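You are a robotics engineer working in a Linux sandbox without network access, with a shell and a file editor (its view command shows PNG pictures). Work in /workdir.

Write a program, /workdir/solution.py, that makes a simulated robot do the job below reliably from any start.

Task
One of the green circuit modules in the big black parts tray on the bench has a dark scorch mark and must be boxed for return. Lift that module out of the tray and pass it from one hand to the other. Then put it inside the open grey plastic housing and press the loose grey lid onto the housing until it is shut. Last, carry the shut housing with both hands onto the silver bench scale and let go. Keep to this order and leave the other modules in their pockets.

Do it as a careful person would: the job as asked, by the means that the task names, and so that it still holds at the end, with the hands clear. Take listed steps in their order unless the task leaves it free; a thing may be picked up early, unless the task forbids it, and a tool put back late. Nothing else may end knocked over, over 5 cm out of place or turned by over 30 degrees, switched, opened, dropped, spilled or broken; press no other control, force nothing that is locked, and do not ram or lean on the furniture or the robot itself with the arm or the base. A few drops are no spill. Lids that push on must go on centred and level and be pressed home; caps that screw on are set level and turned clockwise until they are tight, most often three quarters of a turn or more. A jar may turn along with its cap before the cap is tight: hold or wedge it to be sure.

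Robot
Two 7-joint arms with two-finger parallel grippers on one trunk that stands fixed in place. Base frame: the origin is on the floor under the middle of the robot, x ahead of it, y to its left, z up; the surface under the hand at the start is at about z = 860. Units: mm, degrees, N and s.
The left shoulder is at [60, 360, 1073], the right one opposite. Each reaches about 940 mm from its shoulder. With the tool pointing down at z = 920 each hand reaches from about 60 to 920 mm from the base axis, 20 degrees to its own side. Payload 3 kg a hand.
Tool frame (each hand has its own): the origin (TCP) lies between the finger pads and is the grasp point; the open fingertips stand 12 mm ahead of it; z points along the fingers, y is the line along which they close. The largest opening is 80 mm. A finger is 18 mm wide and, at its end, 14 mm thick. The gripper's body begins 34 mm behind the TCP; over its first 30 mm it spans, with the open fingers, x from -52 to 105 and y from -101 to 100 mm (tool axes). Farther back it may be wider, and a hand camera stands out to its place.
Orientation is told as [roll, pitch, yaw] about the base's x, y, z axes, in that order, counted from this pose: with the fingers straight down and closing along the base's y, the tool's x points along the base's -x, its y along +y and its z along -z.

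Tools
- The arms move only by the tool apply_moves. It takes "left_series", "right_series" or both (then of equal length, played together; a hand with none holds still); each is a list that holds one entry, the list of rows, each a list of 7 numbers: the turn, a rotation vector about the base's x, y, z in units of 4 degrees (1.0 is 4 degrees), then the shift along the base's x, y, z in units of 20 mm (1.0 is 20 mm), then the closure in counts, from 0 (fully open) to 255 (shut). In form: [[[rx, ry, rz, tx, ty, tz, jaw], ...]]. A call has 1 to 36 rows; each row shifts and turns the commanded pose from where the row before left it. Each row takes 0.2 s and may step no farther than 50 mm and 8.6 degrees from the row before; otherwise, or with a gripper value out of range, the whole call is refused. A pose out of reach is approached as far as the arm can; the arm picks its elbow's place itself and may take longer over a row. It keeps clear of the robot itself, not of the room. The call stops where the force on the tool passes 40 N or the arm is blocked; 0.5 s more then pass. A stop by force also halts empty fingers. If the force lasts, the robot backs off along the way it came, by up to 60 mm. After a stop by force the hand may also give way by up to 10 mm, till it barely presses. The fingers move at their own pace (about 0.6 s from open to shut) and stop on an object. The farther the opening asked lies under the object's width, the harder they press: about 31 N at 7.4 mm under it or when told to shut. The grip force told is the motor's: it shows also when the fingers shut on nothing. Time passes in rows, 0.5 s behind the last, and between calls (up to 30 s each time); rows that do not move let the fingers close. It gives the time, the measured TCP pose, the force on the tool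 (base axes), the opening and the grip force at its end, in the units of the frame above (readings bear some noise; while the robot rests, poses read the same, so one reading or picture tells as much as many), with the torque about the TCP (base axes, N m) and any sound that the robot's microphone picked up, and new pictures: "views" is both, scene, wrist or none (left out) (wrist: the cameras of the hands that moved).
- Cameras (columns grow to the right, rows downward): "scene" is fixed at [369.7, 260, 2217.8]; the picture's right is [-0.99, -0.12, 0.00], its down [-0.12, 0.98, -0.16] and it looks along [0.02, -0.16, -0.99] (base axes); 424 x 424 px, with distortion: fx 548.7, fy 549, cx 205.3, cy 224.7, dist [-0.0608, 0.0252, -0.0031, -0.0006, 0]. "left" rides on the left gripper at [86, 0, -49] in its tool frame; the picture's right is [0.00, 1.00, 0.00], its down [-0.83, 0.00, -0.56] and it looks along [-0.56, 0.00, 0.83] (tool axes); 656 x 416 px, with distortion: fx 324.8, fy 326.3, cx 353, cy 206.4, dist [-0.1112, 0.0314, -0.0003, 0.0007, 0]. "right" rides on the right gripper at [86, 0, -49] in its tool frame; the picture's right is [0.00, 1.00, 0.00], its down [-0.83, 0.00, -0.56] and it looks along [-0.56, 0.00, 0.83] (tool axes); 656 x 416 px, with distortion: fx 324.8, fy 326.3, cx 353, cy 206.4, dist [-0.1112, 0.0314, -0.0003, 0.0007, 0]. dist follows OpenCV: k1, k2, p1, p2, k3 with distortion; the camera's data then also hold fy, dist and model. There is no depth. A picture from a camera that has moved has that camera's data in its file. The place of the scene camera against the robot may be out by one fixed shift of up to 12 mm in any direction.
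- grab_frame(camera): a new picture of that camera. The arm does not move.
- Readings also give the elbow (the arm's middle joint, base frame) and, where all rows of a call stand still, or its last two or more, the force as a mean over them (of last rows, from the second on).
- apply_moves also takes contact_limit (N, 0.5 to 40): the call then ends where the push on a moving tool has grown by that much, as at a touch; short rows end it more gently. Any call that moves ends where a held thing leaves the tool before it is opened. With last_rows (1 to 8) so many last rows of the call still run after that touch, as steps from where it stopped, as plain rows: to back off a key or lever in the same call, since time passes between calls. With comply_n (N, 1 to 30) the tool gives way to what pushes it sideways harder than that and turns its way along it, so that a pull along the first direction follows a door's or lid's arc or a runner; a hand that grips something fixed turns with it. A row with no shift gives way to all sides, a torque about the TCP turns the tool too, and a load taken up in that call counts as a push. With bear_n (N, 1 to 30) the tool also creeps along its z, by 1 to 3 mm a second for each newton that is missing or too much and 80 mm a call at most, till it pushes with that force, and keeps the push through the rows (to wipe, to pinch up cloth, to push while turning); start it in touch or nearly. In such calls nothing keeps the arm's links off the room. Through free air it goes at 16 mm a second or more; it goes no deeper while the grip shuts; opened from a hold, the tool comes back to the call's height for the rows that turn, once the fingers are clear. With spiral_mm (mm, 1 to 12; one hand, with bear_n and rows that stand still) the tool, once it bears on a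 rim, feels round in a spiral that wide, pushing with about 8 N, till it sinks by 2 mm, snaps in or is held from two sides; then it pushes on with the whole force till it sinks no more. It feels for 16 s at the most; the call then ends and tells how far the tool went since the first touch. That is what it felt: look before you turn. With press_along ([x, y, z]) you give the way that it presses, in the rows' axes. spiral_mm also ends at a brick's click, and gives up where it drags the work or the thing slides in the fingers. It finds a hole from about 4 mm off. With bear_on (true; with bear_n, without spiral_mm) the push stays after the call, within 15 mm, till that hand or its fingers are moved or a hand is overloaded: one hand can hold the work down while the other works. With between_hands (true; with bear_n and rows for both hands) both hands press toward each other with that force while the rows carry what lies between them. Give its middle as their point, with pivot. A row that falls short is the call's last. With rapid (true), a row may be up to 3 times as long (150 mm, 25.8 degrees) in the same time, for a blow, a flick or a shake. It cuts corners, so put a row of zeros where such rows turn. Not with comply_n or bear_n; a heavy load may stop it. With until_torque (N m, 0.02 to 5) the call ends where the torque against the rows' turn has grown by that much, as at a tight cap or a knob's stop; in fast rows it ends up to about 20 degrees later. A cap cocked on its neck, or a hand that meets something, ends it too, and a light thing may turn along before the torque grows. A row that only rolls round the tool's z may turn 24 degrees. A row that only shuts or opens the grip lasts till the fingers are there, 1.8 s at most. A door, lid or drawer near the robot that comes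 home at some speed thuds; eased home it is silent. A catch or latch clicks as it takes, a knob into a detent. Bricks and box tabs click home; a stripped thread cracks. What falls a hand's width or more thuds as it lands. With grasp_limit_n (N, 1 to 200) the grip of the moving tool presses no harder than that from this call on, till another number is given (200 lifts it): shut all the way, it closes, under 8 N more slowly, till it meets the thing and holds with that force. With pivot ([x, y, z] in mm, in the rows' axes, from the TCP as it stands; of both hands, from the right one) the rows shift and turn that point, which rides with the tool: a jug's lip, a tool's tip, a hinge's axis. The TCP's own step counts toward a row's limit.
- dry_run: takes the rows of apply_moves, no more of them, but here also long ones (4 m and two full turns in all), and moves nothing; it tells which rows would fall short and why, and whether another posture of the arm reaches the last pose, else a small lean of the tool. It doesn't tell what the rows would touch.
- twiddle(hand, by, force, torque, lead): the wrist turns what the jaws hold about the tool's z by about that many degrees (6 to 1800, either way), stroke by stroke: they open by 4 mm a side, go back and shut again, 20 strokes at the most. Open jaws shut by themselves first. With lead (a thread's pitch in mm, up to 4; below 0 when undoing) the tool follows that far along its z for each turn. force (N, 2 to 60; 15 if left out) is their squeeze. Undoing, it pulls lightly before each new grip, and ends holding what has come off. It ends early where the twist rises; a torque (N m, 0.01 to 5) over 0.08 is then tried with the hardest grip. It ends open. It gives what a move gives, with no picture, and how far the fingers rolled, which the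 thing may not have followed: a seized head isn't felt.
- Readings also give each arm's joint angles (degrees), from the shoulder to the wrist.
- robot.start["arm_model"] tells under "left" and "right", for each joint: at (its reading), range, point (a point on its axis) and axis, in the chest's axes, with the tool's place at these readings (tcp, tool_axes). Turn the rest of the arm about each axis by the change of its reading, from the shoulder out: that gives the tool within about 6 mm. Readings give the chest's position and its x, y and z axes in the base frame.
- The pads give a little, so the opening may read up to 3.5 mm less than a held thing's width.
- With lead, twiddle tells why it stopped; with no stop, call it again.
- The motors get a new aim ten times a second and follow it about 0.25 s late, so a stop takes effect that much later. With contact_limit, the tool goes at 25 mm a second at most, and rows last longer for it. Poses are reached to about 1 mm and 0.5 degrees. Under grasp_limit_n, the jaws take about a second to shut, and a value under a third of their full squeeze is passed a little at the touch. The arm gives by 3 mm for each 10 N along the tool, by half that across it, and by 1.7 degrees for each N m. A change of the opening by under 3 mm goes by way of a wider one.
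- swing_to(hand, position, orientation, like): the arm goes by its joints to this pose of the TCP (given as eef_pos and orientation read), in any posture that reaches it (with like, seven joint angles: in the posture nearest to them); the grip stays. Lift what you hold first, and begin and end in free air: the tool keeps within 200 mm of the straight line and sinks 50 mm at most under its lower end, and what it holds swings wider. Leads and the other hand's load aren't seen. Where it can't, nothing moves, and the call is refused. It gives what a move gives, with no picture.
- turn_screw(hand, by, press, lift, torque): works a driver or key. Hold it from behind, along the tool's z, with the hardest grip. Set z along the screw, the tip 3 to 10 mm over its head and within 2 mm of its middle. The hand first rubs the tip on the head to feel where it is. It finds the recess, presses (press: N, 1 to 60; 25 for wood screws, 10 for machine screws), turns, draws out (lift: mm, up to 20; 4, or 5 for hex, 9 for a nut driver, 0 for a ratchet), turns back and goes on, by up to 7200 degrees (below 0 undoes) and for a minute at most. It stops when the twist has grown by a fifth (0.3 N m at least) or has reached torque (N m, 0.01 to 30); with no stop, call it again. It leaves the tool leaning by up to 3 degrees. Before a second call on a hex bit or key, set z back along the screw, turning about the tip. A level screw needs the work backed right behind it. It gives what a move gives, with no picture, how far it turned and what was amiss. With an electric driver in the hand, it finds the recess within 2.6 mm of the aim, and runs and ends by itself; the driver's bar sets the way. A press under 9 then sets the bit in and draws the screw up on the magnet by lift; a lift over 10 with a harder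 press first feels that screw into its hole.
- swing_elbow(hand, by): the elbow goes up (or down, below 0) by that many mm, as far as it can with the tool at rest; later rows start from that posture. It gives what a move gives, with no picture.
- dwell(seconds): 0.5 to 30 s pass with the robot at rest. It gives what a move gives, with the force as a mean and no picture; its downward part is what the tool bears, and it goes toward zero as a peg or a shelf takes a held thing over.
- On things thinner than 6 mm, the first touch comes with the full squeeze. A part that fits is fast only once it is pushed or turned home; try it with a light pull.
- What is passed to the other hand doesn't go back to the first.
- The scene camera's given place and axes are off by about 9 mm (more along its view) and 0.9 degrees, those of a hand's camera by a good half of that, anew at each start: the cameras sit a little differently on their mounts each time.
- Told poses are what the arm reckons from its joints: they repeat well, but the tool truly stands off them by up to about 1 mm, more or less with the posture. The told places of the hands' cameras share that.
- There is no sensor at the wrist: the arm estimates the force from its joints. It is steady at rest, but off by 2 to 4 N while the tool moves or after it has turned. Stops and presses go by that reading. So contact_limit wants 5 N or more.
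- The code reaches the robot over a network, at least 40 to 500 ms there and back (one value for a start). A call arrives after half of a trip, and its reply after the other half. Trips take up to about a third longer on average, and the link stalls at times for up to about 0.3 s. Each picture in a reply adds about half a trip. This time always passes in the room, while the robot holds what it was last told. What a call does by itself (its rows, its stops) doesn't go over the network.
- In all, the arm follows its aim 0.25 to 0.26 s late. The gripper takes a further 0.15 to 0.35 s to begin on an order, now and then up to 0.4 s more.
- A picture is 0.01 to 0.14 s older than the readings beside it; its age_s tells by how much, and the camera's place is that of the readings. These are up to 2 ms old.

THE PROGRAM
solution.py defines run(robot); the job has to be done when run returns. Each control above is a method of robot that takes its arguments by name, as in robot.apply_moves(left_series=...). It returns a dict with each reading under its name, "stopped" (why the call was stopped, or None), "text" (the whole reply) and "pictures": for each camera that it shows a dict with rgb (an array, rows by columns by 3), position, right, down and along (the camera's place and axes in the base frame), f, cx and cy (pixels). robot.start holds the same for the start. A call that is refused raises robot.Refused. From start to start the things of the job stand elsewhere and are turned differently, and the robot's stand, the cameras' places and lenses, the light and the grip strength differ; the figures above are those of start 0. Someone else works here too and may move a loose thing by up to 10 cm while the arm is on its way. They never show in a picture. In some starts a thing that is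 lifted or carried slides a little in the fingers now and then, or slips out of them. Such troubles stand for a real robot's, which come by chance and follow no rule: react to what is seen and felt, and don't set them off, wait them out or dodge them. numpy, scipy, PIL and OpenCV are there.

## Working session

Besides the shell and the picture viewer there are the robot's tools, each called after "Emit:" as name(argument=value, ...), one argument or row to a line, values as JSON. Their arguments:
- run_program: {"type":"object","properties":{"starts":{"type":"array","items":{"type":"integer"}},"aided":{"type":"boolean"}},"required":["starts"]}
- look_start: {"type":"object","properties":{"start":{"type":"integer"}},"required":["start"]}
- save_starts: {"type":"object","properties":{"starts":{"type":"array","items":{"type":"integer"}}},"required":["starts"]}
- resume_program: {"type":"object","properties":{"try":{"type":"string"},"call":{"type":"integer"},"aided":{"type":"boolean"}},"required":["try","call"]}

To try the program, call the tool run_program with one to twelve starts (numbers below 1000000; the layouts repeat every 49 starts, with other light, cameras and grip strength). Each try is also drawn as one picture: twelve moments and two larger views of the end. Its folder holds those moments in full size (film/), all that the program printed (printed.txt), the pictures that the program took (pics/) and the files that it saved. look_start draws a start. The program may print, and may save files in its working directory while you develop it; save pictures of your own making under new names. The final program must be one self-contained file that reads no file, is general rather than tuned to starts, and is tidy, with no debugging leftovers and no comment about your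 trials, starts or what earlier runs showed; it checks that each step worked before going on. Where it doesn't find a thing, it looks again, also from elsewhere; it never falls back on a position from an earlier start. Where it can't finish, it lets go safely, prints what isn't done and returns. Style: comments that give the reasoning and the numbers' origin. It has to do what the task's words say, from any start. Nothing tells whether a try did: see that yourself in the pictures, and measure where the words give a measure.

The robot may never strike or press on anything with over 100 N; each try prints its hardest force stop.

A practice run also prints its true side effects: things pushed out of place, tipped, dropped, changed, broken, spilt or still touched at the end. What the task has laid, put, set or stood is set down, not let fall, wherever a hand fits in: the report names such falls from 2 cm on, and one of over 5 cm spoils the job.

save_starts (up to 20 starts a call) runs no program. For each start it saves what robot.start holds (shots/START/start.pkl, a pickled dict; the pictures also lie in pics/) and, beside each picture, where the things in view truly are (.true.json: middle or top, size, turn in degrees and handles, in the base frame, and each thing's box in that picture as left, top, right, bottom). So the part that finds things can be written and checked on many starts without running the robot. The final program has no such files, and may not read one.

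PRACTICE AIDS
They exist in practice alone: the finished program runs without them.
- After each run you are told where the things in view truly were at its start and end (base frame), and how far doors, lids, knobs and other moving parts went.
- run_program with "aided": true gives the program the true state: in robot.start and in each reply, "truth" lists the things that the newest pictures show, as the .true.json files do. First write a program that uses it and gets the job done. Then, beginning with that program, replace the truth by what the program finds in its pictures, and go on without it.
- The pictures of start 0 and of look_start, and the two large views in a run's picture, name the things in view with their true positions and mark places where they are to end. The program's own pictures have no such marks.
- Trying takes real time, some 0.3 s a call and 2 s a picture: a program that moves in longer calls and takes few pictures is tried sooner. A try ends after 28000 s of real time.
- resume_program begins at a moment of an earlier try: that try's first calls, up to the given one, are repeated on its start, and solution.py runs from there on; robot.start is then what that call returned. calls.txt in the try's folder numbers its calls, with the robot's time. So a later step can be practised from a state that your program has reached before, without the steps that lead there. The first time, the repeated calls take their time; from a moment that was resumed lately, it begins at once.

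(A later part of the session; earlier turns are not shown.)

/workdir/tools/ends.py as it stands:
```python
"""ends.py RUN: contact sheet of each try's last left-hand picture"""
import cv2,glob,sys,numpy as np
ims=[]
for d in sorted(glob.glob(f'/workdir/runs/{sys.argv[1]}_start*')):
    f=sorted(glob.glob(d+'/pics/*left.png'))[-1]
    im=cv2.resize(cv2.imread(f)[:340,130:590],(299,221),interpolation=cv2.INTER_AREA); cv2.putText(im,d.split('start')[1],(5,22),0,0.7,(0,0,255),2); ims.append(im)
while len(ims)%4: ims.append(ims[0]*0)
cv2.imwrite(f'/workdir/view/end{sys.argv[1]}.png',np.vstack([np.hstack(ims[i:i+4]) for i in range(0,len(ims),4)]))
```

Emit:
run_program(
  starts=[336,337,338,339,340,341,342,343,344,379,481,530],
)

```text
start 336: the program ran to its end; ended at 417 s after 152 calls; force stops 0; side effects: none; picture: runs/036_start336/film.png
truly, at the start (base frame, mm): scorched control module middle [656.0, 170.0, 924.0], turned 0.0 degrees; module housing middle [468.0, 46.0, 879.0], turned 22.0 degrees; bench scale middle [408.0, 528.0, 869.0], turned 63.0 degrees; control module middle [656.0, -151.0, 924.0], turned 0.0 degrees; green test button middle [645.0, 417.0, 921.0], slid to -0.0 (shut 0.0, open 4.0); control module middle [759.0, 10.0, 924.0], turned 0.0 degrees; housing lid middle [450.0, -180.0, 913.0], turned -90.0 degrees; tester power switch middle [645.0, 575.0, 927.0], turned to 0.0 degrees (shut 0.0, open 90.0); bench scale tare button middle [510.0, 538.0, 879.0], slid to -0.0 (shut 0.0, open 2.0); duct tape middle [430.0, -180.0, 884.0], turned -90.0 degrees; control module middle [656.0, -310.0, 924.0], turned 0.0 degrees; tester lid middle [796.0, 495.0, 963.0], turned to 0.0 degrees (shut 0.0, open 100.0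); control module middle [863.0, -151.0, 924.0], turned 0.0 degrees; yellow lot label middle [574.0, 195.0, 906.0], turned -90.0 degrees; sprung test probes middle [784.0, 495.0, 935.0], slid to -0.0 (shut 0.0, open 5.0); control module middle [758.0, -310.0, 924.0], turned 0.0 degrees
truly, at the end (base frame, mm): scorched control module middle [417.0, 519.0, 897.0], turned -157.0 degrees; module housing middle [419.0, 517.0, 897.0], turned 24.0 degrees; bench scale middle [408.0, 528.0, 869.0], turned 63.0 degrees; housing lid middle [419.0, 517.0, 914.0], turned -156.0 degrees; bench scale tare button middle [510.0, 538.0, 879.0], slid to -0.0 (shut 0.0, open 2.0); tester power switch middle [645.0, 575.0, 927.0], turned to 0.0 degrees (shut 0.0, open 90.0); green test button middle [645.0, 417.0, 921.0], slid to -0.0 (shut 0.0, open 4.0); control module middle [656.0, -310.0, 924.0], turned 0.0 degrees; duct tape middle [430.0, -180.0, 884.0], turned -90.0 degrees; tester lid middle [796.0, 495.0, 963.0], turned to 0.0 degrees (shut 0.0, open 100.0); sprung test probes middle [784.0, 495.0, 935.0], slid to -0.0 (shut 0.0, open 5.0); yellow lot label middle [574.0, 195.0, 906.0], turned -90.0 degrees; control module middle [758.0, -310.0, 924.0], turned 0.0 degrees
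truly, parts that move: green test button slides from 0 (shut) to 4 (open) mm: -0 at the start, -0 to -0 on the way, -0 at the end; tester power switch turns from 0 (shut) to 90 (open) degrees: 0 at the start, 0 to 0 on the way, 0 at the end; bench scale tare button slides from 0 (shut) to 2 (open) mm: -0 at the start, -0 to -0 on the way, -0 at the end; tester lid turns from 0 (shut) to 100 (open) degrees: 0 at the start, 0 to 0 on the way, 0 at the end; sprung test probes slides from 0 (shut) to 5 (open) mm: -0 at the start, -0 to -0 on the way, -0 at the end; right bench drawer slides from 0 (shut) to 220 (open) mm: 0 at the start, 0 to 0 on the way, 0 at the end; middle bench drawer slides from 0 (shut) to 220 (open) mm: 0 at the start, 0 to 0 on the way, 0 at the end

start 337: the program ran to its end; ended at 424 s after 154 calls; force stops 0; side effects: none; picture: runs/036_start337/film.png
truly, at the start (base frame, mm): scorched control module middle [734.0, 93.0, 924.0], turned 0.0 degrees; module housing middle [519.0, 152.0, 879.0], turned -127.0 degrees; bench scale middle [513.0, 433.0, 869.0], turned 40.0 degrees; housing lid middle [500.0, -180.0, 913.0], turned -90.0 degrees; bench scale tare button middle [610.0, 402.0, 879.0], slid to -0.0 (shut 0.0, open 2.0); green test button middle [695.0, 417.0, 921.0], slid to -0.0 (shut 0.0, open 4.0); control module middle [734.0, -228.0, 924.0], turned 0.0 degrees; duct tape middle [480.0, -180.0, 884.0], turned -90.0 degrees; yellow lot label middle [652.0, 118.0, 906.0], turned -90.0 degrees; control module middle [837.0, -67.0, 924.0], turned 0.0 degrees; control module middle [734.0, -387.0, 924.0], turned 0.0 degrees; tester power switch middle [695.0, 575.0, 927.0], turned to 0.0 degrees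 (shut 0.0, open 90.0); tester lid middle [846.0, 495.0, 963.0], turned to 0.0 degrees (shut 0.0, open 100.0); control module middle [836.0, -387.0, 924.0], turned 0.0 degrees; control module middle [941.0, -228.0, 924.0], turned 0.0 degrees; bench parts tray middle [940.0, -147.0, 912.0], turned 0.0 degrees
truly, at the end (base frame, mm): scorched control module middle [508.0, 424.0, 897.0], turned 55.0 degrees; module housing middle [505.0, 424.0, 897.0], turned -124.0 degrees; bench scale middle [513.0, 433.0, 869.0], turned 40.0 degrees; housing lid middle [505.0, 424.0, 914.0], turned 56.0 degrees; bench scale tare button middle [610.0, 402.0, 879.0], slid to -0.0 (shut 0.0, open 2.0); tester power switch middle [695.0, 575.0, 927.0], turned to 0.0 degrees (shut 0.0, open 90.0); green test button middle [695.0, 417.0, 921.0], slid to -0.0 (shut 0.0, open 4.0); control module middle [734.0, -387.0, 924.0], turned 0.0 degrees; duct tape middle [480.0, -180.0, 884.0], turned -90.0 degrees
truly, parts that move: bench scale tare button slides from 0 (shut) to 2 (open) mm: -0 at the start, -0 to -0 on the way, -0 at the end; green test button slides from 0 (shut) to 4 (open) mm: -0 at the start, -0 to -0 on the way, -0 at the end; tester power switch turns from 0 (shut) to 90 (open) degrees: 0 at the start, 0 to 0 on the way, 0 at the end; tester lid turns from 0 (shut) to 100 (open) degrees: 0 at the start, 0 to 0 on the way, 0 at the end; sprung test probes slides from 0 (shut) to 5 (open) mm: -0 at the start, -0 to -0 on the way, -0 at the end
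Setback: the fingers met something on their way to the housing

start 338: the program ran to its end; ended at 384 s after 153 calls; force stops 0; side effects: none; picture: runs/036_start338/film.png
truly, at the start (base frame, mm): scorched control module middle [734.0, 194.0, 924.0], turned 0.0 degrees; module housing middle [531.0, 119.0, 879.0], turned 31.0 degrees; bench scale middle [482.0, 397.0, 869.0], turned 83.0 degrees; housing lid middle [500.0, -180.0, 913.0], turned -90.0 degrees; control module middle [734.0, -127.0, 924.0], turned 0.0 degrees; duct tape middle [480.0, -180.0, 884.0], turned -90.0 degrees; control module middle [734.0, -286.0, 924.0], turned 0.0 degrees; control module middle [837.0, 34.0, 924.0], turned 0.0 degrees; bench scale tare button middle [574.0, 441.0, 879.0], slid to -0.0 (shut 0.0, open 2.0); yellow lot label middle [652.0, 219.0, 906.0], turned -90.0 degrees; control module middle [836.0, -286.0, 924.0], turned 0.0 degrees; green test button middle [695.0, 417.0, 921.0], slid to -0.0 (shut 0.0, open 4.0); control module middle [941.0, -127.0, 924.0], turned 0.0 degrees
truly, at the end (base frame, mm): scorched control module middle [480.0, 408.0, 897.0], turned -137.0 degrees; module housing middle [481.0, 405.0, 897.0], turned 43.0 degrees; bench scale middle [482.0, 397.0, 869.0], turned 83.0 degrees; housing lid middle [481.0, 405.0, 914.0], turned -137.0 degrees; bench scale tare button middle [574.0, 441.0, 879.0], slid to -0.0 (shut 0.0, open 2.0); tester power switch middle [695.0, 575.0, 927.0], turned to 0.0 degrees (shut 0.0, open 90.0); green test button middle [695.0, 417.0, 921.0], slid to -0.0 (shut 0.0, open 4.0); duct tape middle [480.0, -180.0, 884.0], turned -90.0 degrees; control module middle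 [734.0, -286.0, 924.0], turned 0.0 degrees; yellow lot label middle [652.0, 219.0, 906.0], turned -90.0 degrees
truly, parts that move: bench scale tare button slides from 0 (shut) to 2 (open) mm: -0 at the start, -0 to -0 on the way, -0 at the end; green test button slides from 0 (shut) to 4 (open) mm: -0 at the start, -0 to -0 on the way, -0 at the end; tester power switch turns from 0 (shut) to 90 (open) degrees: 0 at the start, 0 to 0 on the way, 0 at the end; tester lid turns from 0 (shut) to 100 (open) degrees: 0 at the start, 0 to 0 on the way, 0 at the end; sprung test probes slides from 0 (shut) to 5 (open) mm: -0 at the start, -0 to -0 on the way, -0 at the end

start 339: the program ran to its end; ended at 533 s after 180 calls; force stops 0; side effects: none; picture: runs/036_start339/film.png
truly, at the start (base frame, mm): scorched control module middle [663.0, 170.0, 924.0], turned 0.0 degrees; module housing middle [417.0, 140.0, 879.0], turned -95.0 degrees; bench scale middle [412.0, 454.0, 869.0], turned -89.0 degrees; control module middle [663.0, -151.0, 924.0], turned 0.0 degrees; control module middle [766.0, 10.0, 924.0], turned 0.0 degrees; green test button middle [595.0, 417.0, 921.0], slid to -0.0 (shut 0.0, open 4.0); bench scale tare button middle [327.0, 398.0, 879.0], slid to -0.0 (shut 0.0, open 2.0); control module middle [663.0, -310.0, 924.0], turned 0.0 degrees; housing lid middle [400.0, -180.0, 913.0], turned -90.0 degrees; control module middle [870.0, -151.0, 924.0], turned 0.0 degrees; yellow lot label middle [581.0, 195.0, 906.0], turned -90.0 degrees; tester power switch middle [595.0, 575.0, 927.0], turned to 0.0 degrees (shut 0.0, open 90.0); control module middle [765.0, -310.0, 924.0], turned 0.0 degrees; bench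 parts tray middle [869.0, -70.0, 912.0], turned 0.0 degrees; duct tape middle [380.0, -180.0, 884.0], turned -90.0 degrees; tester lid middle [746.0, 495.0, 963.0], turned to 0.0 degrees (shut 0.0, open 100.0)
truly, at the end (base frame, mm): scorched control module middle [415.0, 447.0, 897.0], turned 41.0 degrees; module housing middle [415.0, 449.0, 897.0], turned -139.0 degrees; bench scale middle [412.0, 454.0, 869.0], turned -89.0 degrees; housing lid middle [415.0, 449.0, 914.0], turned 41.0 degrees; tester power switch middle [595.0, 575.0, 927.0], turned to 0.0 degrees (shut 0.0, open 90.0); green test button middle [595.0, 417.0, 921.0], slid to -0.0 (shut 0.0, open 4.0); bench scale tare button middle [327.0, 398.0, 879.0], slid to -0.0 (shut 0.0, open 2.0); tester lid middle [746.0, 495.0, 963.0], turned to 0.0 degrees (shut 0.0, open 100.0); control module middle [663.0, -310.0, 924.0], turned 0.0 degrees; sprung test probes middle [734.0, 495.0, 935.0], slid to -0.0 (shut 0.0, open 5.0); duct tape middle [380.0, -180.0, 884.0], turned -90.0 degrees; yellow lot label middle [581.0, 195.0, 906.0], turned -90.0 degrees; control module middle [765.0, -310.0, 924.0], turned 0.0 degrees
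truly, parts that move: green test button slides from 0 (shut) to 4 (open) mm: -0 at the start, -0 to -0 on the way, -0 at the end; bench scale tare button slides from 0 (shut) to 2 (open) mm: -0 at the start, -0 to -0 on the way, -0 at the end; tester power switch turns from 0 (shut) to 90 (open) degrees: 0 at the start, 0 to 0 on the way, 0 at the end; tester lid turns from 0 (shut) to 100 (open) degrees: 0 at the start, 0 to 0 on the way, 0 at the end; sprung test probes slides from 0 (shut) to 5 (open) mm: -0 at the start, -0 to -0 on the way, -0 at the end
Setback: a move was stopped (stopped in row 8 (left hand): the held thing left the tool; the commanded pose is now the measured one)

start 340: the program ran to its end; ended at 388 s after 151 calls; force stops 0; side effects: none; picture: runs/036_start340/film.png
truly, at the start (base frame, mm): scorched control module middle [643.0, 170.0, 924.0], turned 0.0 degrees; module housing middle [454.0, 116.0, 879.0], turned -63.0 degrees; bench scale middle [375.0, 347.0, 869.0], turned 12.0 degrees; control module middle [643.0, -151.0, 924.0], turned 0.0 degrees; control module middle [643.0, -310.0, 924.0], turned 0.0 degrees; control module middle [746.0, 10.0, 924.0], turned 0.0 degrees; control module middle [745.0, -310.0, 924.0], turned 0.0 degrees; control module middle [850.0, -151.0, 924.0], turned 0.0 degrees; housing lid middle [450.0, -180.0, 913.0], turned -90.0 degrees; green test button middle [645.0, 417.0, 921.0], slid to -0.0 (shut 0.0, open 4.0); yellow lot label middle [561.0, 195.0, 906.0], turned -90.0 degrees; bench parts tray middle [849.0, -70.0, 912.0], turned 0.0 degrees; bench scale tare button middle [447.0, 275.0, 879.0], slid to -0.0 (shut 0.0, open 2.0); duct tape middle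 [430.0, -180.0, 884.0], turned -90.0 degrees; control module middle [849.0, -311.0, 924.0], turned 0.0 degrees; control module middle [952.0, -151.0, 924.0], turned 0.0 degrees
truly, at the end (base frame, mm): scorched control module middle [377.0, 347.0, 897.0], turned 146.0 degrees; module housing middle [375.0, 346.0, 897.0], turned -34.0 degrees; bench scale middle [375.0, 347.0, 869.0], turned 12.0 degrees; housing lid middle [375.0, 346.0, 914.0], turned 146.0 degrees; tester power switch middle [645.0, 575.0, 927.0], turned to 0.0 degrees (shut 0.0, open 90.0); green test button middle [645.0, 417.0, 921.0], slid to -0.0 (shut 0.0, open 4.0); bench scale tare button middle [447.0, 275.0, 879.0], slid to -0.0 (shut 0.0, open 2.0); control module middle [643.0, -310.0, 924.0], turned 0.0 degrees; duct tape middle [430.0, -180.0, 884.0], turned -90.0 degrees; tester lid middle [796.0, 495.0, 963.0], turned to 0.0 degrees (shut 0.0, open 100.0); sprung test probes middle [785.0, 494.0, 935.0], slid to -0.0 (shut 0.0, open 5.0); yellow lot label middle [561.0, 195.0, 906.0], turned -90.0 degrees; control module middle [745.0, -310.0, 924.0], turned 0.0 degrees
truly, parts that move: green test button slides from 0 (shut) to 4 (open) mm: -0 at the start, -0 to -0 on the way, -0 at the end; bench scale tare button slides from 0 (shut) to 2 (open) mm: -0 at the start, -0 to -0 on the way, -0 at the end; tester power switch turns from 0 (shut) to 90 (open) degrees: 0 at the start, 0 to 0 on the way, 0 at the end; tester lid turns from 0 (shut) to 100 (open) degrees: 0 at the start, 0 to 0 on the way, 0 at the end; sprung test probes slides from 0 (shut) to 5 (open) mm: -0 at the start, -0 to -0 on the way, -0 at the end; right bench drawer slides from 0 (shut) to 220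 (open) mm: 0 at the start, 0 to 0 on the way, 0 at the end

start 341: the program ran to its end; ended at 395 s after 154 calls; force stops 0; side effects: none; picture: runs/036_start341/film.png
truly, at the start (base frame, mm): scorched control module middle [664.0, 170.0, 924.0], turned 0.0 degrees; module housing middle [314.0, 228.0, 879.0], turned 153.0 degrees; bench scale middle [375.0, 487.0, 869.0], turned 45.0 degrees; tester power switch middle [595.0, 575.0, 927.0], turned to 0.0 degrees (shut 0.0, open 90.0); control module middle [664.0, -151.0, 924.0], turned 0.0 degrees; green test button middle [595.0, 417.0, 921.0], slid to -0.0 (shut 0.0, open 4.0); bench scale tare button middle [475.0, 465.0, 879.0], slid to -0.0 (shut 0.0, open 2.0); control module middle [767.0, 10.0, 924.0], turned 0.0 degrees; yellow lot label middle [582.0, 195.0, 906.0], turned -90.0 degrees; tester lid middle [746.0, 495.0, 963.0], turned to 0.0 degrees (shut 0.0, open 100.0); housing lid middle [400.0, -180.0, 913.0], turned -90.0 degrees; sprung test probes middle [734.0, 495.0, 935.0], slid to -0.0 (shut 0.0, open 5.0); control module middle [664.0, -310.0, 924.0], turned 0.0 degrees; control module middle [871.0, -151.0, 924.0], turned 0.0 degrees; duct tape middle [380.0, -180.0, 884.0], turned -90.0 degrees; bench parts tray middle [870.0, -70.0, 912.0], turned 0.0 degrees
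truly, at the end (base frame, mm): scorched control module middle [375.0, 485.0, 897.0], turned -26.0 degrees; module housing middle [377.0, 486.0, 897.0], turned 155.0 degrees; bench scale middle [375.0, 487.0, 869.0], turned 45.0 degrees; housing lid middle [377.0, 486.0, 914.0], turned -25.0 degrees; bench scale tare button middle [475.0, 465.0, 879.0], slid to -0.0 (shut 0.0, open 2.0); tester power switch middle [595.0, 575.0, 927.0], turned to 0.0 degrees (shut 0.0, open 90.0); green test button middle [595.0, 417.0, 921.0], slid to -0.0 (shut 0.0, open 4.0); tester lid middle [746.0, 495.0, 963.0], turned to 0.0 degrees (shut 0.0, open 100.0); control module middle [664.0, -310.0, 924.0], turned 0.0 degrees; sprung test probes middle [734.0, 495.0, 935.0], slid to -0.0 (shut 0.0, open 5.0); duct tape middle [380.0, -180.0, 884.0], turned -90.0 degrees; yellow lot label middle [582.0, 195.0, 906.0], turned -90.0 degrees; control module middle [766.0, -310.0, 924.0], turned 0.0 degrees
truly, parts that move: tester power switch turns from 0 (shut) to 90 (open) degrees: 0 at the start, 0 to 0 on the way, 0 at the end; green test button slides from 0 (shut) to 4 (open) mm: -0 at the start, -0 to -0 on the way, -0 at the end; bench scale tare button slides from 0 (shut) to 2 (open) mm: -0 at the start, -0 to -0 on the way, -0 at the end; tester lid turns from 0 (shut) to 100 (open) degrees: 0 at the start, 0 to 0 on the way, 0 at the end; sprung test probes slides from 0 (shut) to 5 (open) mm: -0 at the start, -0 to -0 on the way, -0 at the end
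Setback: the left hand has missed the housing

start 342: the program ran to its end; ended at 347 s after 138 calls; force stops 0; side effects: none; picture: runs/036_start342/film.png
truly, at the start (base frame, mm): scorched control module middle [582.0, 170.0, 924.0], turned 0.0 degrees; module housing middle [357.0, 76.0, 879.0], turned 36.0 degrees; bench scale middle [390.0, 441.0, 869.0], turned 92.0 degrees; green test button middle [595.0, 417.0, 921.0], slid to -0.0 (shut 0.0, open 4.0); tester power switch middle [595.0, 575.0, 927.0], turned to 0.0 degrees (shut 0.0, open 90.0); bench scale tare button middle [475.0, 498.0, 879.0], slid to -0.0 (shut 0.0, open 2.0); control module middle [582.0, -151.0, 924.0], turned 0.0 degrees; control module middle [685.0, 10.0, 924.0], turned 0.0 degrees; tester lid middle [746.0, 495.0, 963.0], turned to 0.0 degrees (shut 0.0, open 100.0); sprung test probes middle [735.0, 494.0, 935.0], slid to -0.0 (shut 0.0, open 5.0); control module middle [789.0, -151.0, 924.0], turned 0.0 degrees; bench parts tray middle [788.0, -70.0, 912.0], turned 0.0 degrees; control module middle [684.0, -310.0, 924.0], turned 0.0 degrees; control module middle [582.0, -310.0, 924.0], turned 0.0 degrees; yellow lot label middle [500.0, 195.0, 906.0], turned -90.0 degrees; control module middle [891.0, -151.0, 924.0], turned 0.0 degrees
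truly, at the end (base frame, mm): scorched control module middle [391.0, 444.0, 897.0], turned -158.0 degrees; module housing middle [391.0, 443.0, 897.0], turned 21.0 degrees; bench scale middle [390.0, 441.0, 869.0], turned 92.0 degrees; housing lid middle [391.0, 443.0, 914.0], turned -159.0 degrees; bench scale tare button middle [475.0, 498.0, 879.0], slid to -0.0 (shut 0.0, open 2.0); tester power switch middle [595.0, 575.0, 927.0], turned to 0.0 degrees (shut 0.0, open 90.0); green test button middle [595.0, 417.0, 921.0], slid to -0.0 (shut 0.0, open 4.0); control module middle [582.0, -310.0, 924.0], turned 0.0 degrees; tester lid middle [746.0, 495.0, 963.0], turned to 0.0 degrees (shut 0.0, open 100.0); sprung test probes middle [735.0, 494.0, 935.0], slid to -0.0 (shut 0.0, open 5.0); control module middle [684.0, -310.0, 924.0], turned 0.0 degrees; duct tape middle [380.0, -180.0, 884.0], turned -90.0 degrees; yellow lot label middle [500.0, 195.0, 906.0], turned -90.0 degrees; control module middle [582.0, -151.0, 924.0], turned 0.0 degrees
truly, parts that move: green test button slides from 0 (shut) to 4 (open) mm: -0 at the start, -0 to -0 on the way, -0 at the end; tester power switch turns from 0 (shut) to 90 (open) degrees: 0 at the start, 0 to 0 on the way, 0 at the end; bench scale tare button slides from 0 (shut) to 2 (open) mm: -0 at the start, -0 to -0 on the way, -0 at the end; tester lid turns from 0 (shut) to 100 (open) degrees: 0 at the start, 0 to 0 on the way, 0 at the end; sprung test probes slides from 0 (shut) to 5 (open) mm: -0 at the start, -0 to -0 on the way, -0 at the end; right bench drawer slides from 0 (shut) to 220 (open) mm: 0 at the start, 0 to 0 on the way, 0 at the end; middle bench drawer slides from 0 (shut) to 220 (open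) mm: 0 at the start, 0 to 0 on the way, 0 at the end

start 343: the program ran to its end; ended at 400 s after 152 calls; force stops 0; side effects: none; picture: runs/036_start343/film.png
truly, at the start (base frame, mm): scorched control module middle [684.0, 54.0, 924.0], turned 0.0 degrees; module housing middle [433.0, -11.0, 879.0], turned 92.0 degrees; bench scale middle [409.0, 260.0, 869.0], turned 21.0 degrees; control module middle [684.0, -267.0, 924.0], turned 0.0 degrees; green test button middle [645.0, 367.0, 921.0], slid to -0.0 (shut 0.0, open 4.0); yellow lot label middle [602.0, 79.0, 906.0], turned -90.0 degrees; control module middle [787.0, -106.0, 924.0], turned 0.0 degrees; bench scale tare button middle [491.0, 200.0, 879.0], slid to -0.0 (shut 0.0, open 2.0); control module middle [684.0, -426.0, 924.0], turned 0.0 degrees; housing lid middle [450.0, -230.0, 913.0], turned -90.0 degrees; tester lid middle [796.0, 445.0, 963.0], turned to 0.0 degrees (shut 0.0, open 100.0); sprung test probes middle [784.0, 445.0, 935.0], slid to -0.0 (shut 0.0, open 5.0); control module middle [786.0, -426.0, 924.0], turned 0.0 degrees; control module middle [891.0, -267.0, 924.0], turned 0.0 degrees; duct tape middle [430.0, -230.0, 884.0], turned -90.0 degrees; bench parts tray middle [890.0, -186.0, 912.0], turned 0.0 degrees
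truly, at the end (base frame, mm): scorched control module middle [409.0, 259.0, 897.0], turned -116.0 degrees; module housing middle [411.0, 257.0, 897.0], turned 63.0 degrees; bench scale middle [409.0, 260.0, 869.0], turned 21.0 degrees; tester power switch middle [645.0, 525.0, 927.0], turned to 0.0 degrees (shut 0.0, open 90.0); control module middle [684.0, -426.0, 924.0], turned 0.0 degrees; housing lid middle [411.0, 257.0, 914.0], turned -117.0 degrees; green test button middle [645.0, 367.0, 921.0], slid to -0.0 (shut 0.0, open 4.0); duct tape middle [430.0, -230.0, 884.0], turned -90.0 degrees; control module middle [684.0, -267.0, 924.0], turned 0.0 degrees; bench scale tare button middle [491.0, 200.0, 879.0], slid to -0.0 (shut 0.0, open 2.0); tester lid middle [796.0, 445.0, 963.0], turned to 0.0 degrees (shut 0.0, open 100.0); sprung test probes middle [784.0, 445.0, 935.0], slid to -0.0 (shut 0.0, open 5.0); control module middle [786.0, -426.0, 924.0], turned 0.0 degrees
truly, parts that move: green test button slides from 0 (shut) to 4 (open) mm: -0 at the start, -0 to -0 on the way, -0 at the end; bench scale tare button slides from 0 (shut) to 2 (open) mm: -0 at the start, -0 to -0 on the way, -0 at the end; tester lid turns from 0 (shut) to 100 (open) degrees: 0 at the start, 0 to 0 on the way, 0 at the end; sprung test probes slides from 0 (shut) to 5 (open) mm: -0 at the start, -0 to -0 on the way, -0 at the end; tester power switch turns from 0 (shut) to 90 (open) degrees: 0 at the start, 0 to 0 on the way, 0 at the end; right bench drawer slides from 0 (shut) to 220 (open) mm: 0 at the start, 0 to 0 on the way, 0 at the end

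start 344: the program ran to its end; ended at 348 s after 138 calls; force stops 0; side effects: none; picture: runs/036_start344/film.png
truly, at the start (base frame, mm): scorched control module middle [834.0, 37.0, 924.0], turned 0.0 degrees; module housing middle [518.0, -77.0, 879.0], turned 164.0 degrees; bench scale middle [594.0, 249.0, 869.0], turned 33.0 degrees; housing lid middle [600.0, -230.0, 913.0], turned -90.0 degrees; duct tape middle [580.0, -230.0, 884.0], turned -90.0 degrees; bench scale tare button middle [687.0, 207.0, 879.0], slid to -0.0 (shut 0.0, open 2.0); yellow lot label middle [752.0, 62.0, 906.0], turned -90.0 degrees; green test button middle [795.0, 367.0, 921.0], slid to -0.0 (shut 0.0, open 4.0); control module middle [834.0, -284.0, 924.0], turned 0.0 degrees
truly, at the end (base frame, mm): scorched control module middle [596.0, 252.0, 897.0], turned -179.0 degrees; module housing middle [595.0, 252.0, 897.0], turned -180.0 degrees; bench scale middle [594.0, 249.0, 869.0], turned 33.0 degrees; housing lid middle [595.0, 252.0, 914.0], turned -180.0 degrees; duct tape middle [580.0, -230.0, 884.0], turned -90.0 degrees; tester power switch middle [795.0, 525.0, 927.0], turned to 0.0 degrees (shut 0.0, open 90.0); green test button middle [795.0, 367.0, 921.0], slid to -0.0 (shut 0.0, open 4.0)
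truly, parts that move: bench scale tare button slides from 0 (shut) to 2 (open) mm: -0 at the start, -0 to -0 on the way, -0 at the end; green test button slides from 0 (shut) to 4 (open) mm: -0 at the start, -0 to -0 on the way, -0 at the end; right bench drawer slides from 0 (shut) to 220 (open) mm: 0 at the start, 0 to 0 on the way, 0 at the end; tester power switch turns from 0 (shut) to 90 (open) degrees: 0 at the start, 0 to 0 on the way, 0 at the end; tester lid turns from 0 (shut) to 100 (open) degrees: 0 at the start, 0 to 0 on the way, 0 at the end; sprung test probes slides from 0 (shut) to 5 (open) mm: -0 at the start, -0 to -0 on the way, -0 at the end

start 379: the program ran to its end; ended at 395 s after 155 calls; force stops 0; side effects: none; picture: runs/036_start379/film.png
truly, at the start (base frame, mm): scorched control module middle [719.0, 170.0, 924.0], turned 0.0 degrees; module housing middle [535.0, 119.0, 879.0], turned 23.0 degrees; bench scale middle [473.0, 536.0, 869.0], turned 102.0 degrees; housing lid middle [450.0, -180.0, 913.0], turned -90.0 degrees; duct tape middle [430.0, -180.0, 884.0], turned -90.0 degrees; control module middle [719.0, -151.0, 924.0], turned 0.0 degrees; green test button middle [645.0, 417.0, 921.0], slid to -0.0 (shut 0.0, open 4.0); tester power switch middle [645.0, 575.0, 927.0], turned to 0.0 degrees (shut 0.0, open 90.0); control module middle [719.0, -310.0, 924.0], turned 0.0 degrees; bench scale tare button middle [546.0, 607.0, 879.0], slid to -0.0 (shut 0.0, open 2.0); tester lid middle [796.0, 495.0, 963.0], turned to 0.0 degrees (shut 0.0, open 100.0); control module middle [822.0, 10.0, 924.0], turned 0.0 degrees; yellow lot label middle [637.0, 195.0, 906.0], turned -90.0 degrees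; sprung test probes middle [785.0, 494.0, 935.0], slid to -0.0 (shut 0.0, open 5.0); control module middle [821.0, -310.0, 924.0], turned 0.0 degrees
truly, at the end (base frame, mm): scorched control module middle [449.0, 517.0, 897.0], turned -162.0 degrees; module housing middle [450.0, 517.0, 897.0], turned 19.0 degrees; bench scale middle [473.0, 536.0, 869.0], turned 102.0 degrees; housing lid middle [450.0, 517.0, 914.0], turned -161.0 degrees; bench scale tare button middle [546.0, 607.0, 879.0], slid to -0.0 (shut 0.0, open 2.0); tester power switch middle [645.0, 575.0, 927.0], turned to 0.0 degrees (shut 0.0, open 90.0); green test button middle [645.0, 417.0, 921.0], slid to -0.0 (shut 0.0, open 4.0); duct tape middle [430.0, -180.0, 884.0], turned -90.0 degrees; control module middle [719.0, -310.0, 924.0], turned 0.0 degrees; tester lid middle [796.0, 495.0, 963.0], turned to 0.0 degrees (shut 0.0, open 100.0); sprung test probes middle [785.0, 494.0, 935.0], slid to -0.0 (shut 0.0, open 5.0); yellow lot label middle [637.0, 195.0, 906.0], turned -90.0 degrees
truly, parts that move: green test button slides from 0 (shut) to 4 (open) mm: -0 at the start, -0 to -0 on the way, -0 at the end; tester power switch turns from 0 (shut) to 90 (open) degrees: 0 at the start, 0 to 0 on the way, 0 at the end; bench scale tare button slides from 0 (shut) to 2 (open) mm: -0 at the start, -0 to -0 on the way, -0 at the end; tester lid turns from 0 (shut) to 100 (open) degrees: 0 at the start, 0 to 0 on the way, 0 at the end; sprung test probes slides from 0 (shut) to 5 (open) mm: -0 at the start, -0 to -0 on the way, -0 at the end

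start 481: the program ran to its end; ended at 388 s after 143 calls; force stops 0; side effects: none; picture: runs/036_start481/film.png
truly, at the start (base frame, mm): scorched control module middle [684.0, 262.0, 924.0], turned 0.0 degrees; module housing middle [378.0, 99.0, 879.0], turned 157.0 degrees; bench scale middle [475.0, 585.0, 869.0], turned -176.0 degrees; housing lid middle [450.0, -130.0, 913.0], turned -90.0 degrees; yellow lot label middle [602.0, 287.0, 906.0], turned -90.0 degrees; duct tape middle [430.0, -130.0, 884.0], turned -90.0 degrees; green test button middle [645.0, 467.0, 921.0], slid to -0.0 (shut 0.0, open 4.0); control module middle [684.0, -59.0, 924.0], turned 0.0 degrees; bench scale tare button middle [414.0, 667.0, 879.0], slid to -0.0 (shut 0.0, open 2.0); tester power switch middle [645.0, 625.0, 927.0], turned to 0.0 degrees (shut 0.0, open 90.0); control module middle [684.0, -218.0, 924.0], turned 0.0 degrees; control module middle [787.0, 102.0, 924.0], turned 0.0 degrees; tester lid middle [796.0, 545.0, 963.0], turned to 0.0 degrees (shut 0.0, open 100.0); sprung test probes middle [785.0, 544.0, 935.0], slid to -0.0 (shut 0.0, open 5.0); control module middle [786.0, -218.0, 924.0], turned 0.0 degrees
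truly, at the end (base frame, mm): scorched control module middle [445.0, 559.0, 897.0], turned -157.0 degrees; module housing middle [443.0, 556.0, 897.0], turned -157.0 degrees; bench scale middle [475.0, 585.0, 869.0], turned -176.0 degrees; housing lid middle [443.0, 556.0, 914.0], turned -158.0 degrees; bench scale tare button middle [414.0, 667.0, 879.0], slid to -0.0 (shut 0.0, open 2.0); green test button middle [645.0, 467.0, 921.0], slid to -0.0 (shut 0.0, open 4.0); tester power switch middle [645.0, 625.0, 927.0], turned to 0.0 degrees (shut 0.0, open 90.0); yellow lot label middle [602.0, 287.0, 906.0], turned -90.0 degrees; tester lid middle [796.0, 545.0, 963.0], turned to 0.0 degrees (shut 0.0, open 100.0); sprung test probes middle [785.0, 544.0, 935.0], slid to -0.0 (shut 0.0, open 5.0); control module middle [684.0, -218.0, 924.0], turned 0.0 degrees; duct tape middle [430.0, -130.0, 884.0], turned -90.0 degrees
truly, parts that move: green test button slides from 0 (shut) to 4 (open) mm: -0 at the start, -0 to -0 on the way, -0 at the end; bench scale tare button slides from 0 (shut) to 2 (open) mm: -0 at the start, -0 to -0 on the way, -0 at the end; tester power switch turns from 0 (shut) to 90 (open) degrees: 0 at the start, 0 to 0 on the way, 0 at the end; tester lid turns from 0 (shut) to 100 (open) degrees: 0 at the start, 0 to 0 on the way, 0 at the end; sprung test probes slides from 0 (shut) to 5 (open) mm: -0 at the start, -0 to -0 on the way, -0 at the end; right bench drawer slides from 0 (shut) to 220 (open) mm: 0 at the start, 0 to 0 on the way, 0 at the end; middle bench drawer slides from 0 (shut) to 220 (open) mm: 0 at the start, 0 to 0 on the way, 0 at the end

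start 530: the program ran to its end; ended at 374 s after 144 calls; force stops 0; side effects: none; picture: runs/036_start530/film.png
truly, at the start (base frame, mm): scorched control module middle [684.0, 262.0, 924.0], turned 0.0 degrees; module housing middle [378.0, 99.0, 879.0], turned 157.0 degrees; bench scale middle [475.0, 585.0, 869.0], turned -176.0 degrees; control module middle [684.0, -59.0, 924.0], turned 0.0 degrees; control module middle [684.0, -218.0, 924.0], turned 0.0 degrees; control module middle [787.0, 102.0, 924.0], turned 0.0 degrees; control module middle [786.0, -218.0, 924.0], turned 0.0 degrees; control module middle [891.0, -59.0, 924.0], turned 0.0 degrees; housing lid middle [450.0, -130.0, 913.0], turned -90.0 degrees; bench parts tray middle [890.0, 22.0, 912.0], turned 0.0 degrees; duct tape middle [430.0, -130.0, 884.0], turned -90.0 degrees; yellow lot label middle [602.0, 287.0, 906.0], turned -90.0 degrees; control module middle [890.0, -219.0, 924.0], turned 0.0 degrees; green test button middle [645.0, 467.0, 921.0], slid to -0.0 (shut 0.0, open 4.0); control module middle [993.0, -59.0, 924.0], turned 0.0 degrees; bench scale tare button middle [414.0, 667.0, 879.0], slid to -0.0 (shut 0.0, open 2.0)
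truly, at the end (base frame, mm): scorched control module middle [443.0, 557.0, 897.0], turned -155.0 degrees; module housing middle [443.0, 556.0, 897.0], turned -156.0 degrees; bench scale middle [475.0, 585.0, 869.0], turned -176.0 degrees; housing lid middle [443.0, 556.0, 914.0], turned -156.0 degrees; bench scale tare button middle [414.0, 667.0, 879.0], slid to -0.0 (shut 0.0, open 2.0); green test button middle [645.0, 467.0, 921.0], slid to -0.0 (shut 0.0, open 4.0); tester power switch middle [645.0, 625.0, 927.0], turned to 0.0 degrees (shut 0.0, open 90.0); yellow lot label middle [602.0, 287.0, 906.0], turned -90.0 degrees; tester lid middle [796.0, 545.0, 963.0], turned to 0.0 degrees (shut 0.0, open 100.0); sprung test probes middle [785.0, 544.0, 935.0], slid to -0.0 (shut 0.0, open 5.0); control module middle [684.0, -218.0, 924.0], turned 0.0 degrees; duct tape middle [430.0, -130.0, 884.0], turned -90.0 degrees
truly, parts that move: green test button slides from 0 (shut) to 4 (open) mm: -0 at the start, -0 to -0 on the way, -0 at the end; bench scale tare button slides from 0 (shut) to 2 (open) mm: -0 at the start, -0 to -0 on the way, -0 at the end; tester power switch turns from 0 (shut) to 90 (open) degrees: 0 at the start, 0 to 0 on the way, 0 at the end; right bench drawer slides from 0 (shut) to 220 (open) mm: 0 at the start, 0 to 0 on the way, 0 at the end; tester lid turns from 0 (shut) to 100 (open) degrees: 0 at the start, 0 to 0 on the way, 0 at the end; sprung test probes slides from 0 (shut) to 5 (open) mm: -0 at the start, -0 to -0 on the way, -0 at the end
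```

```bash
cd /workdir; cp -r src src_v2; cp solution.py view/solution_v2.txt; python3 tools/ends.py 036; ls view/end036.png; cat runs/036_start*/printed.txt
```

```text
view/end036.png
Setback: the fingers met something on their way to the housing
Setback: a move was stopped (stopped in row 8 (left hand): the held thing left the tool; the commanded pose is now the measured one)
Setback: the left hand has missed the housing
```

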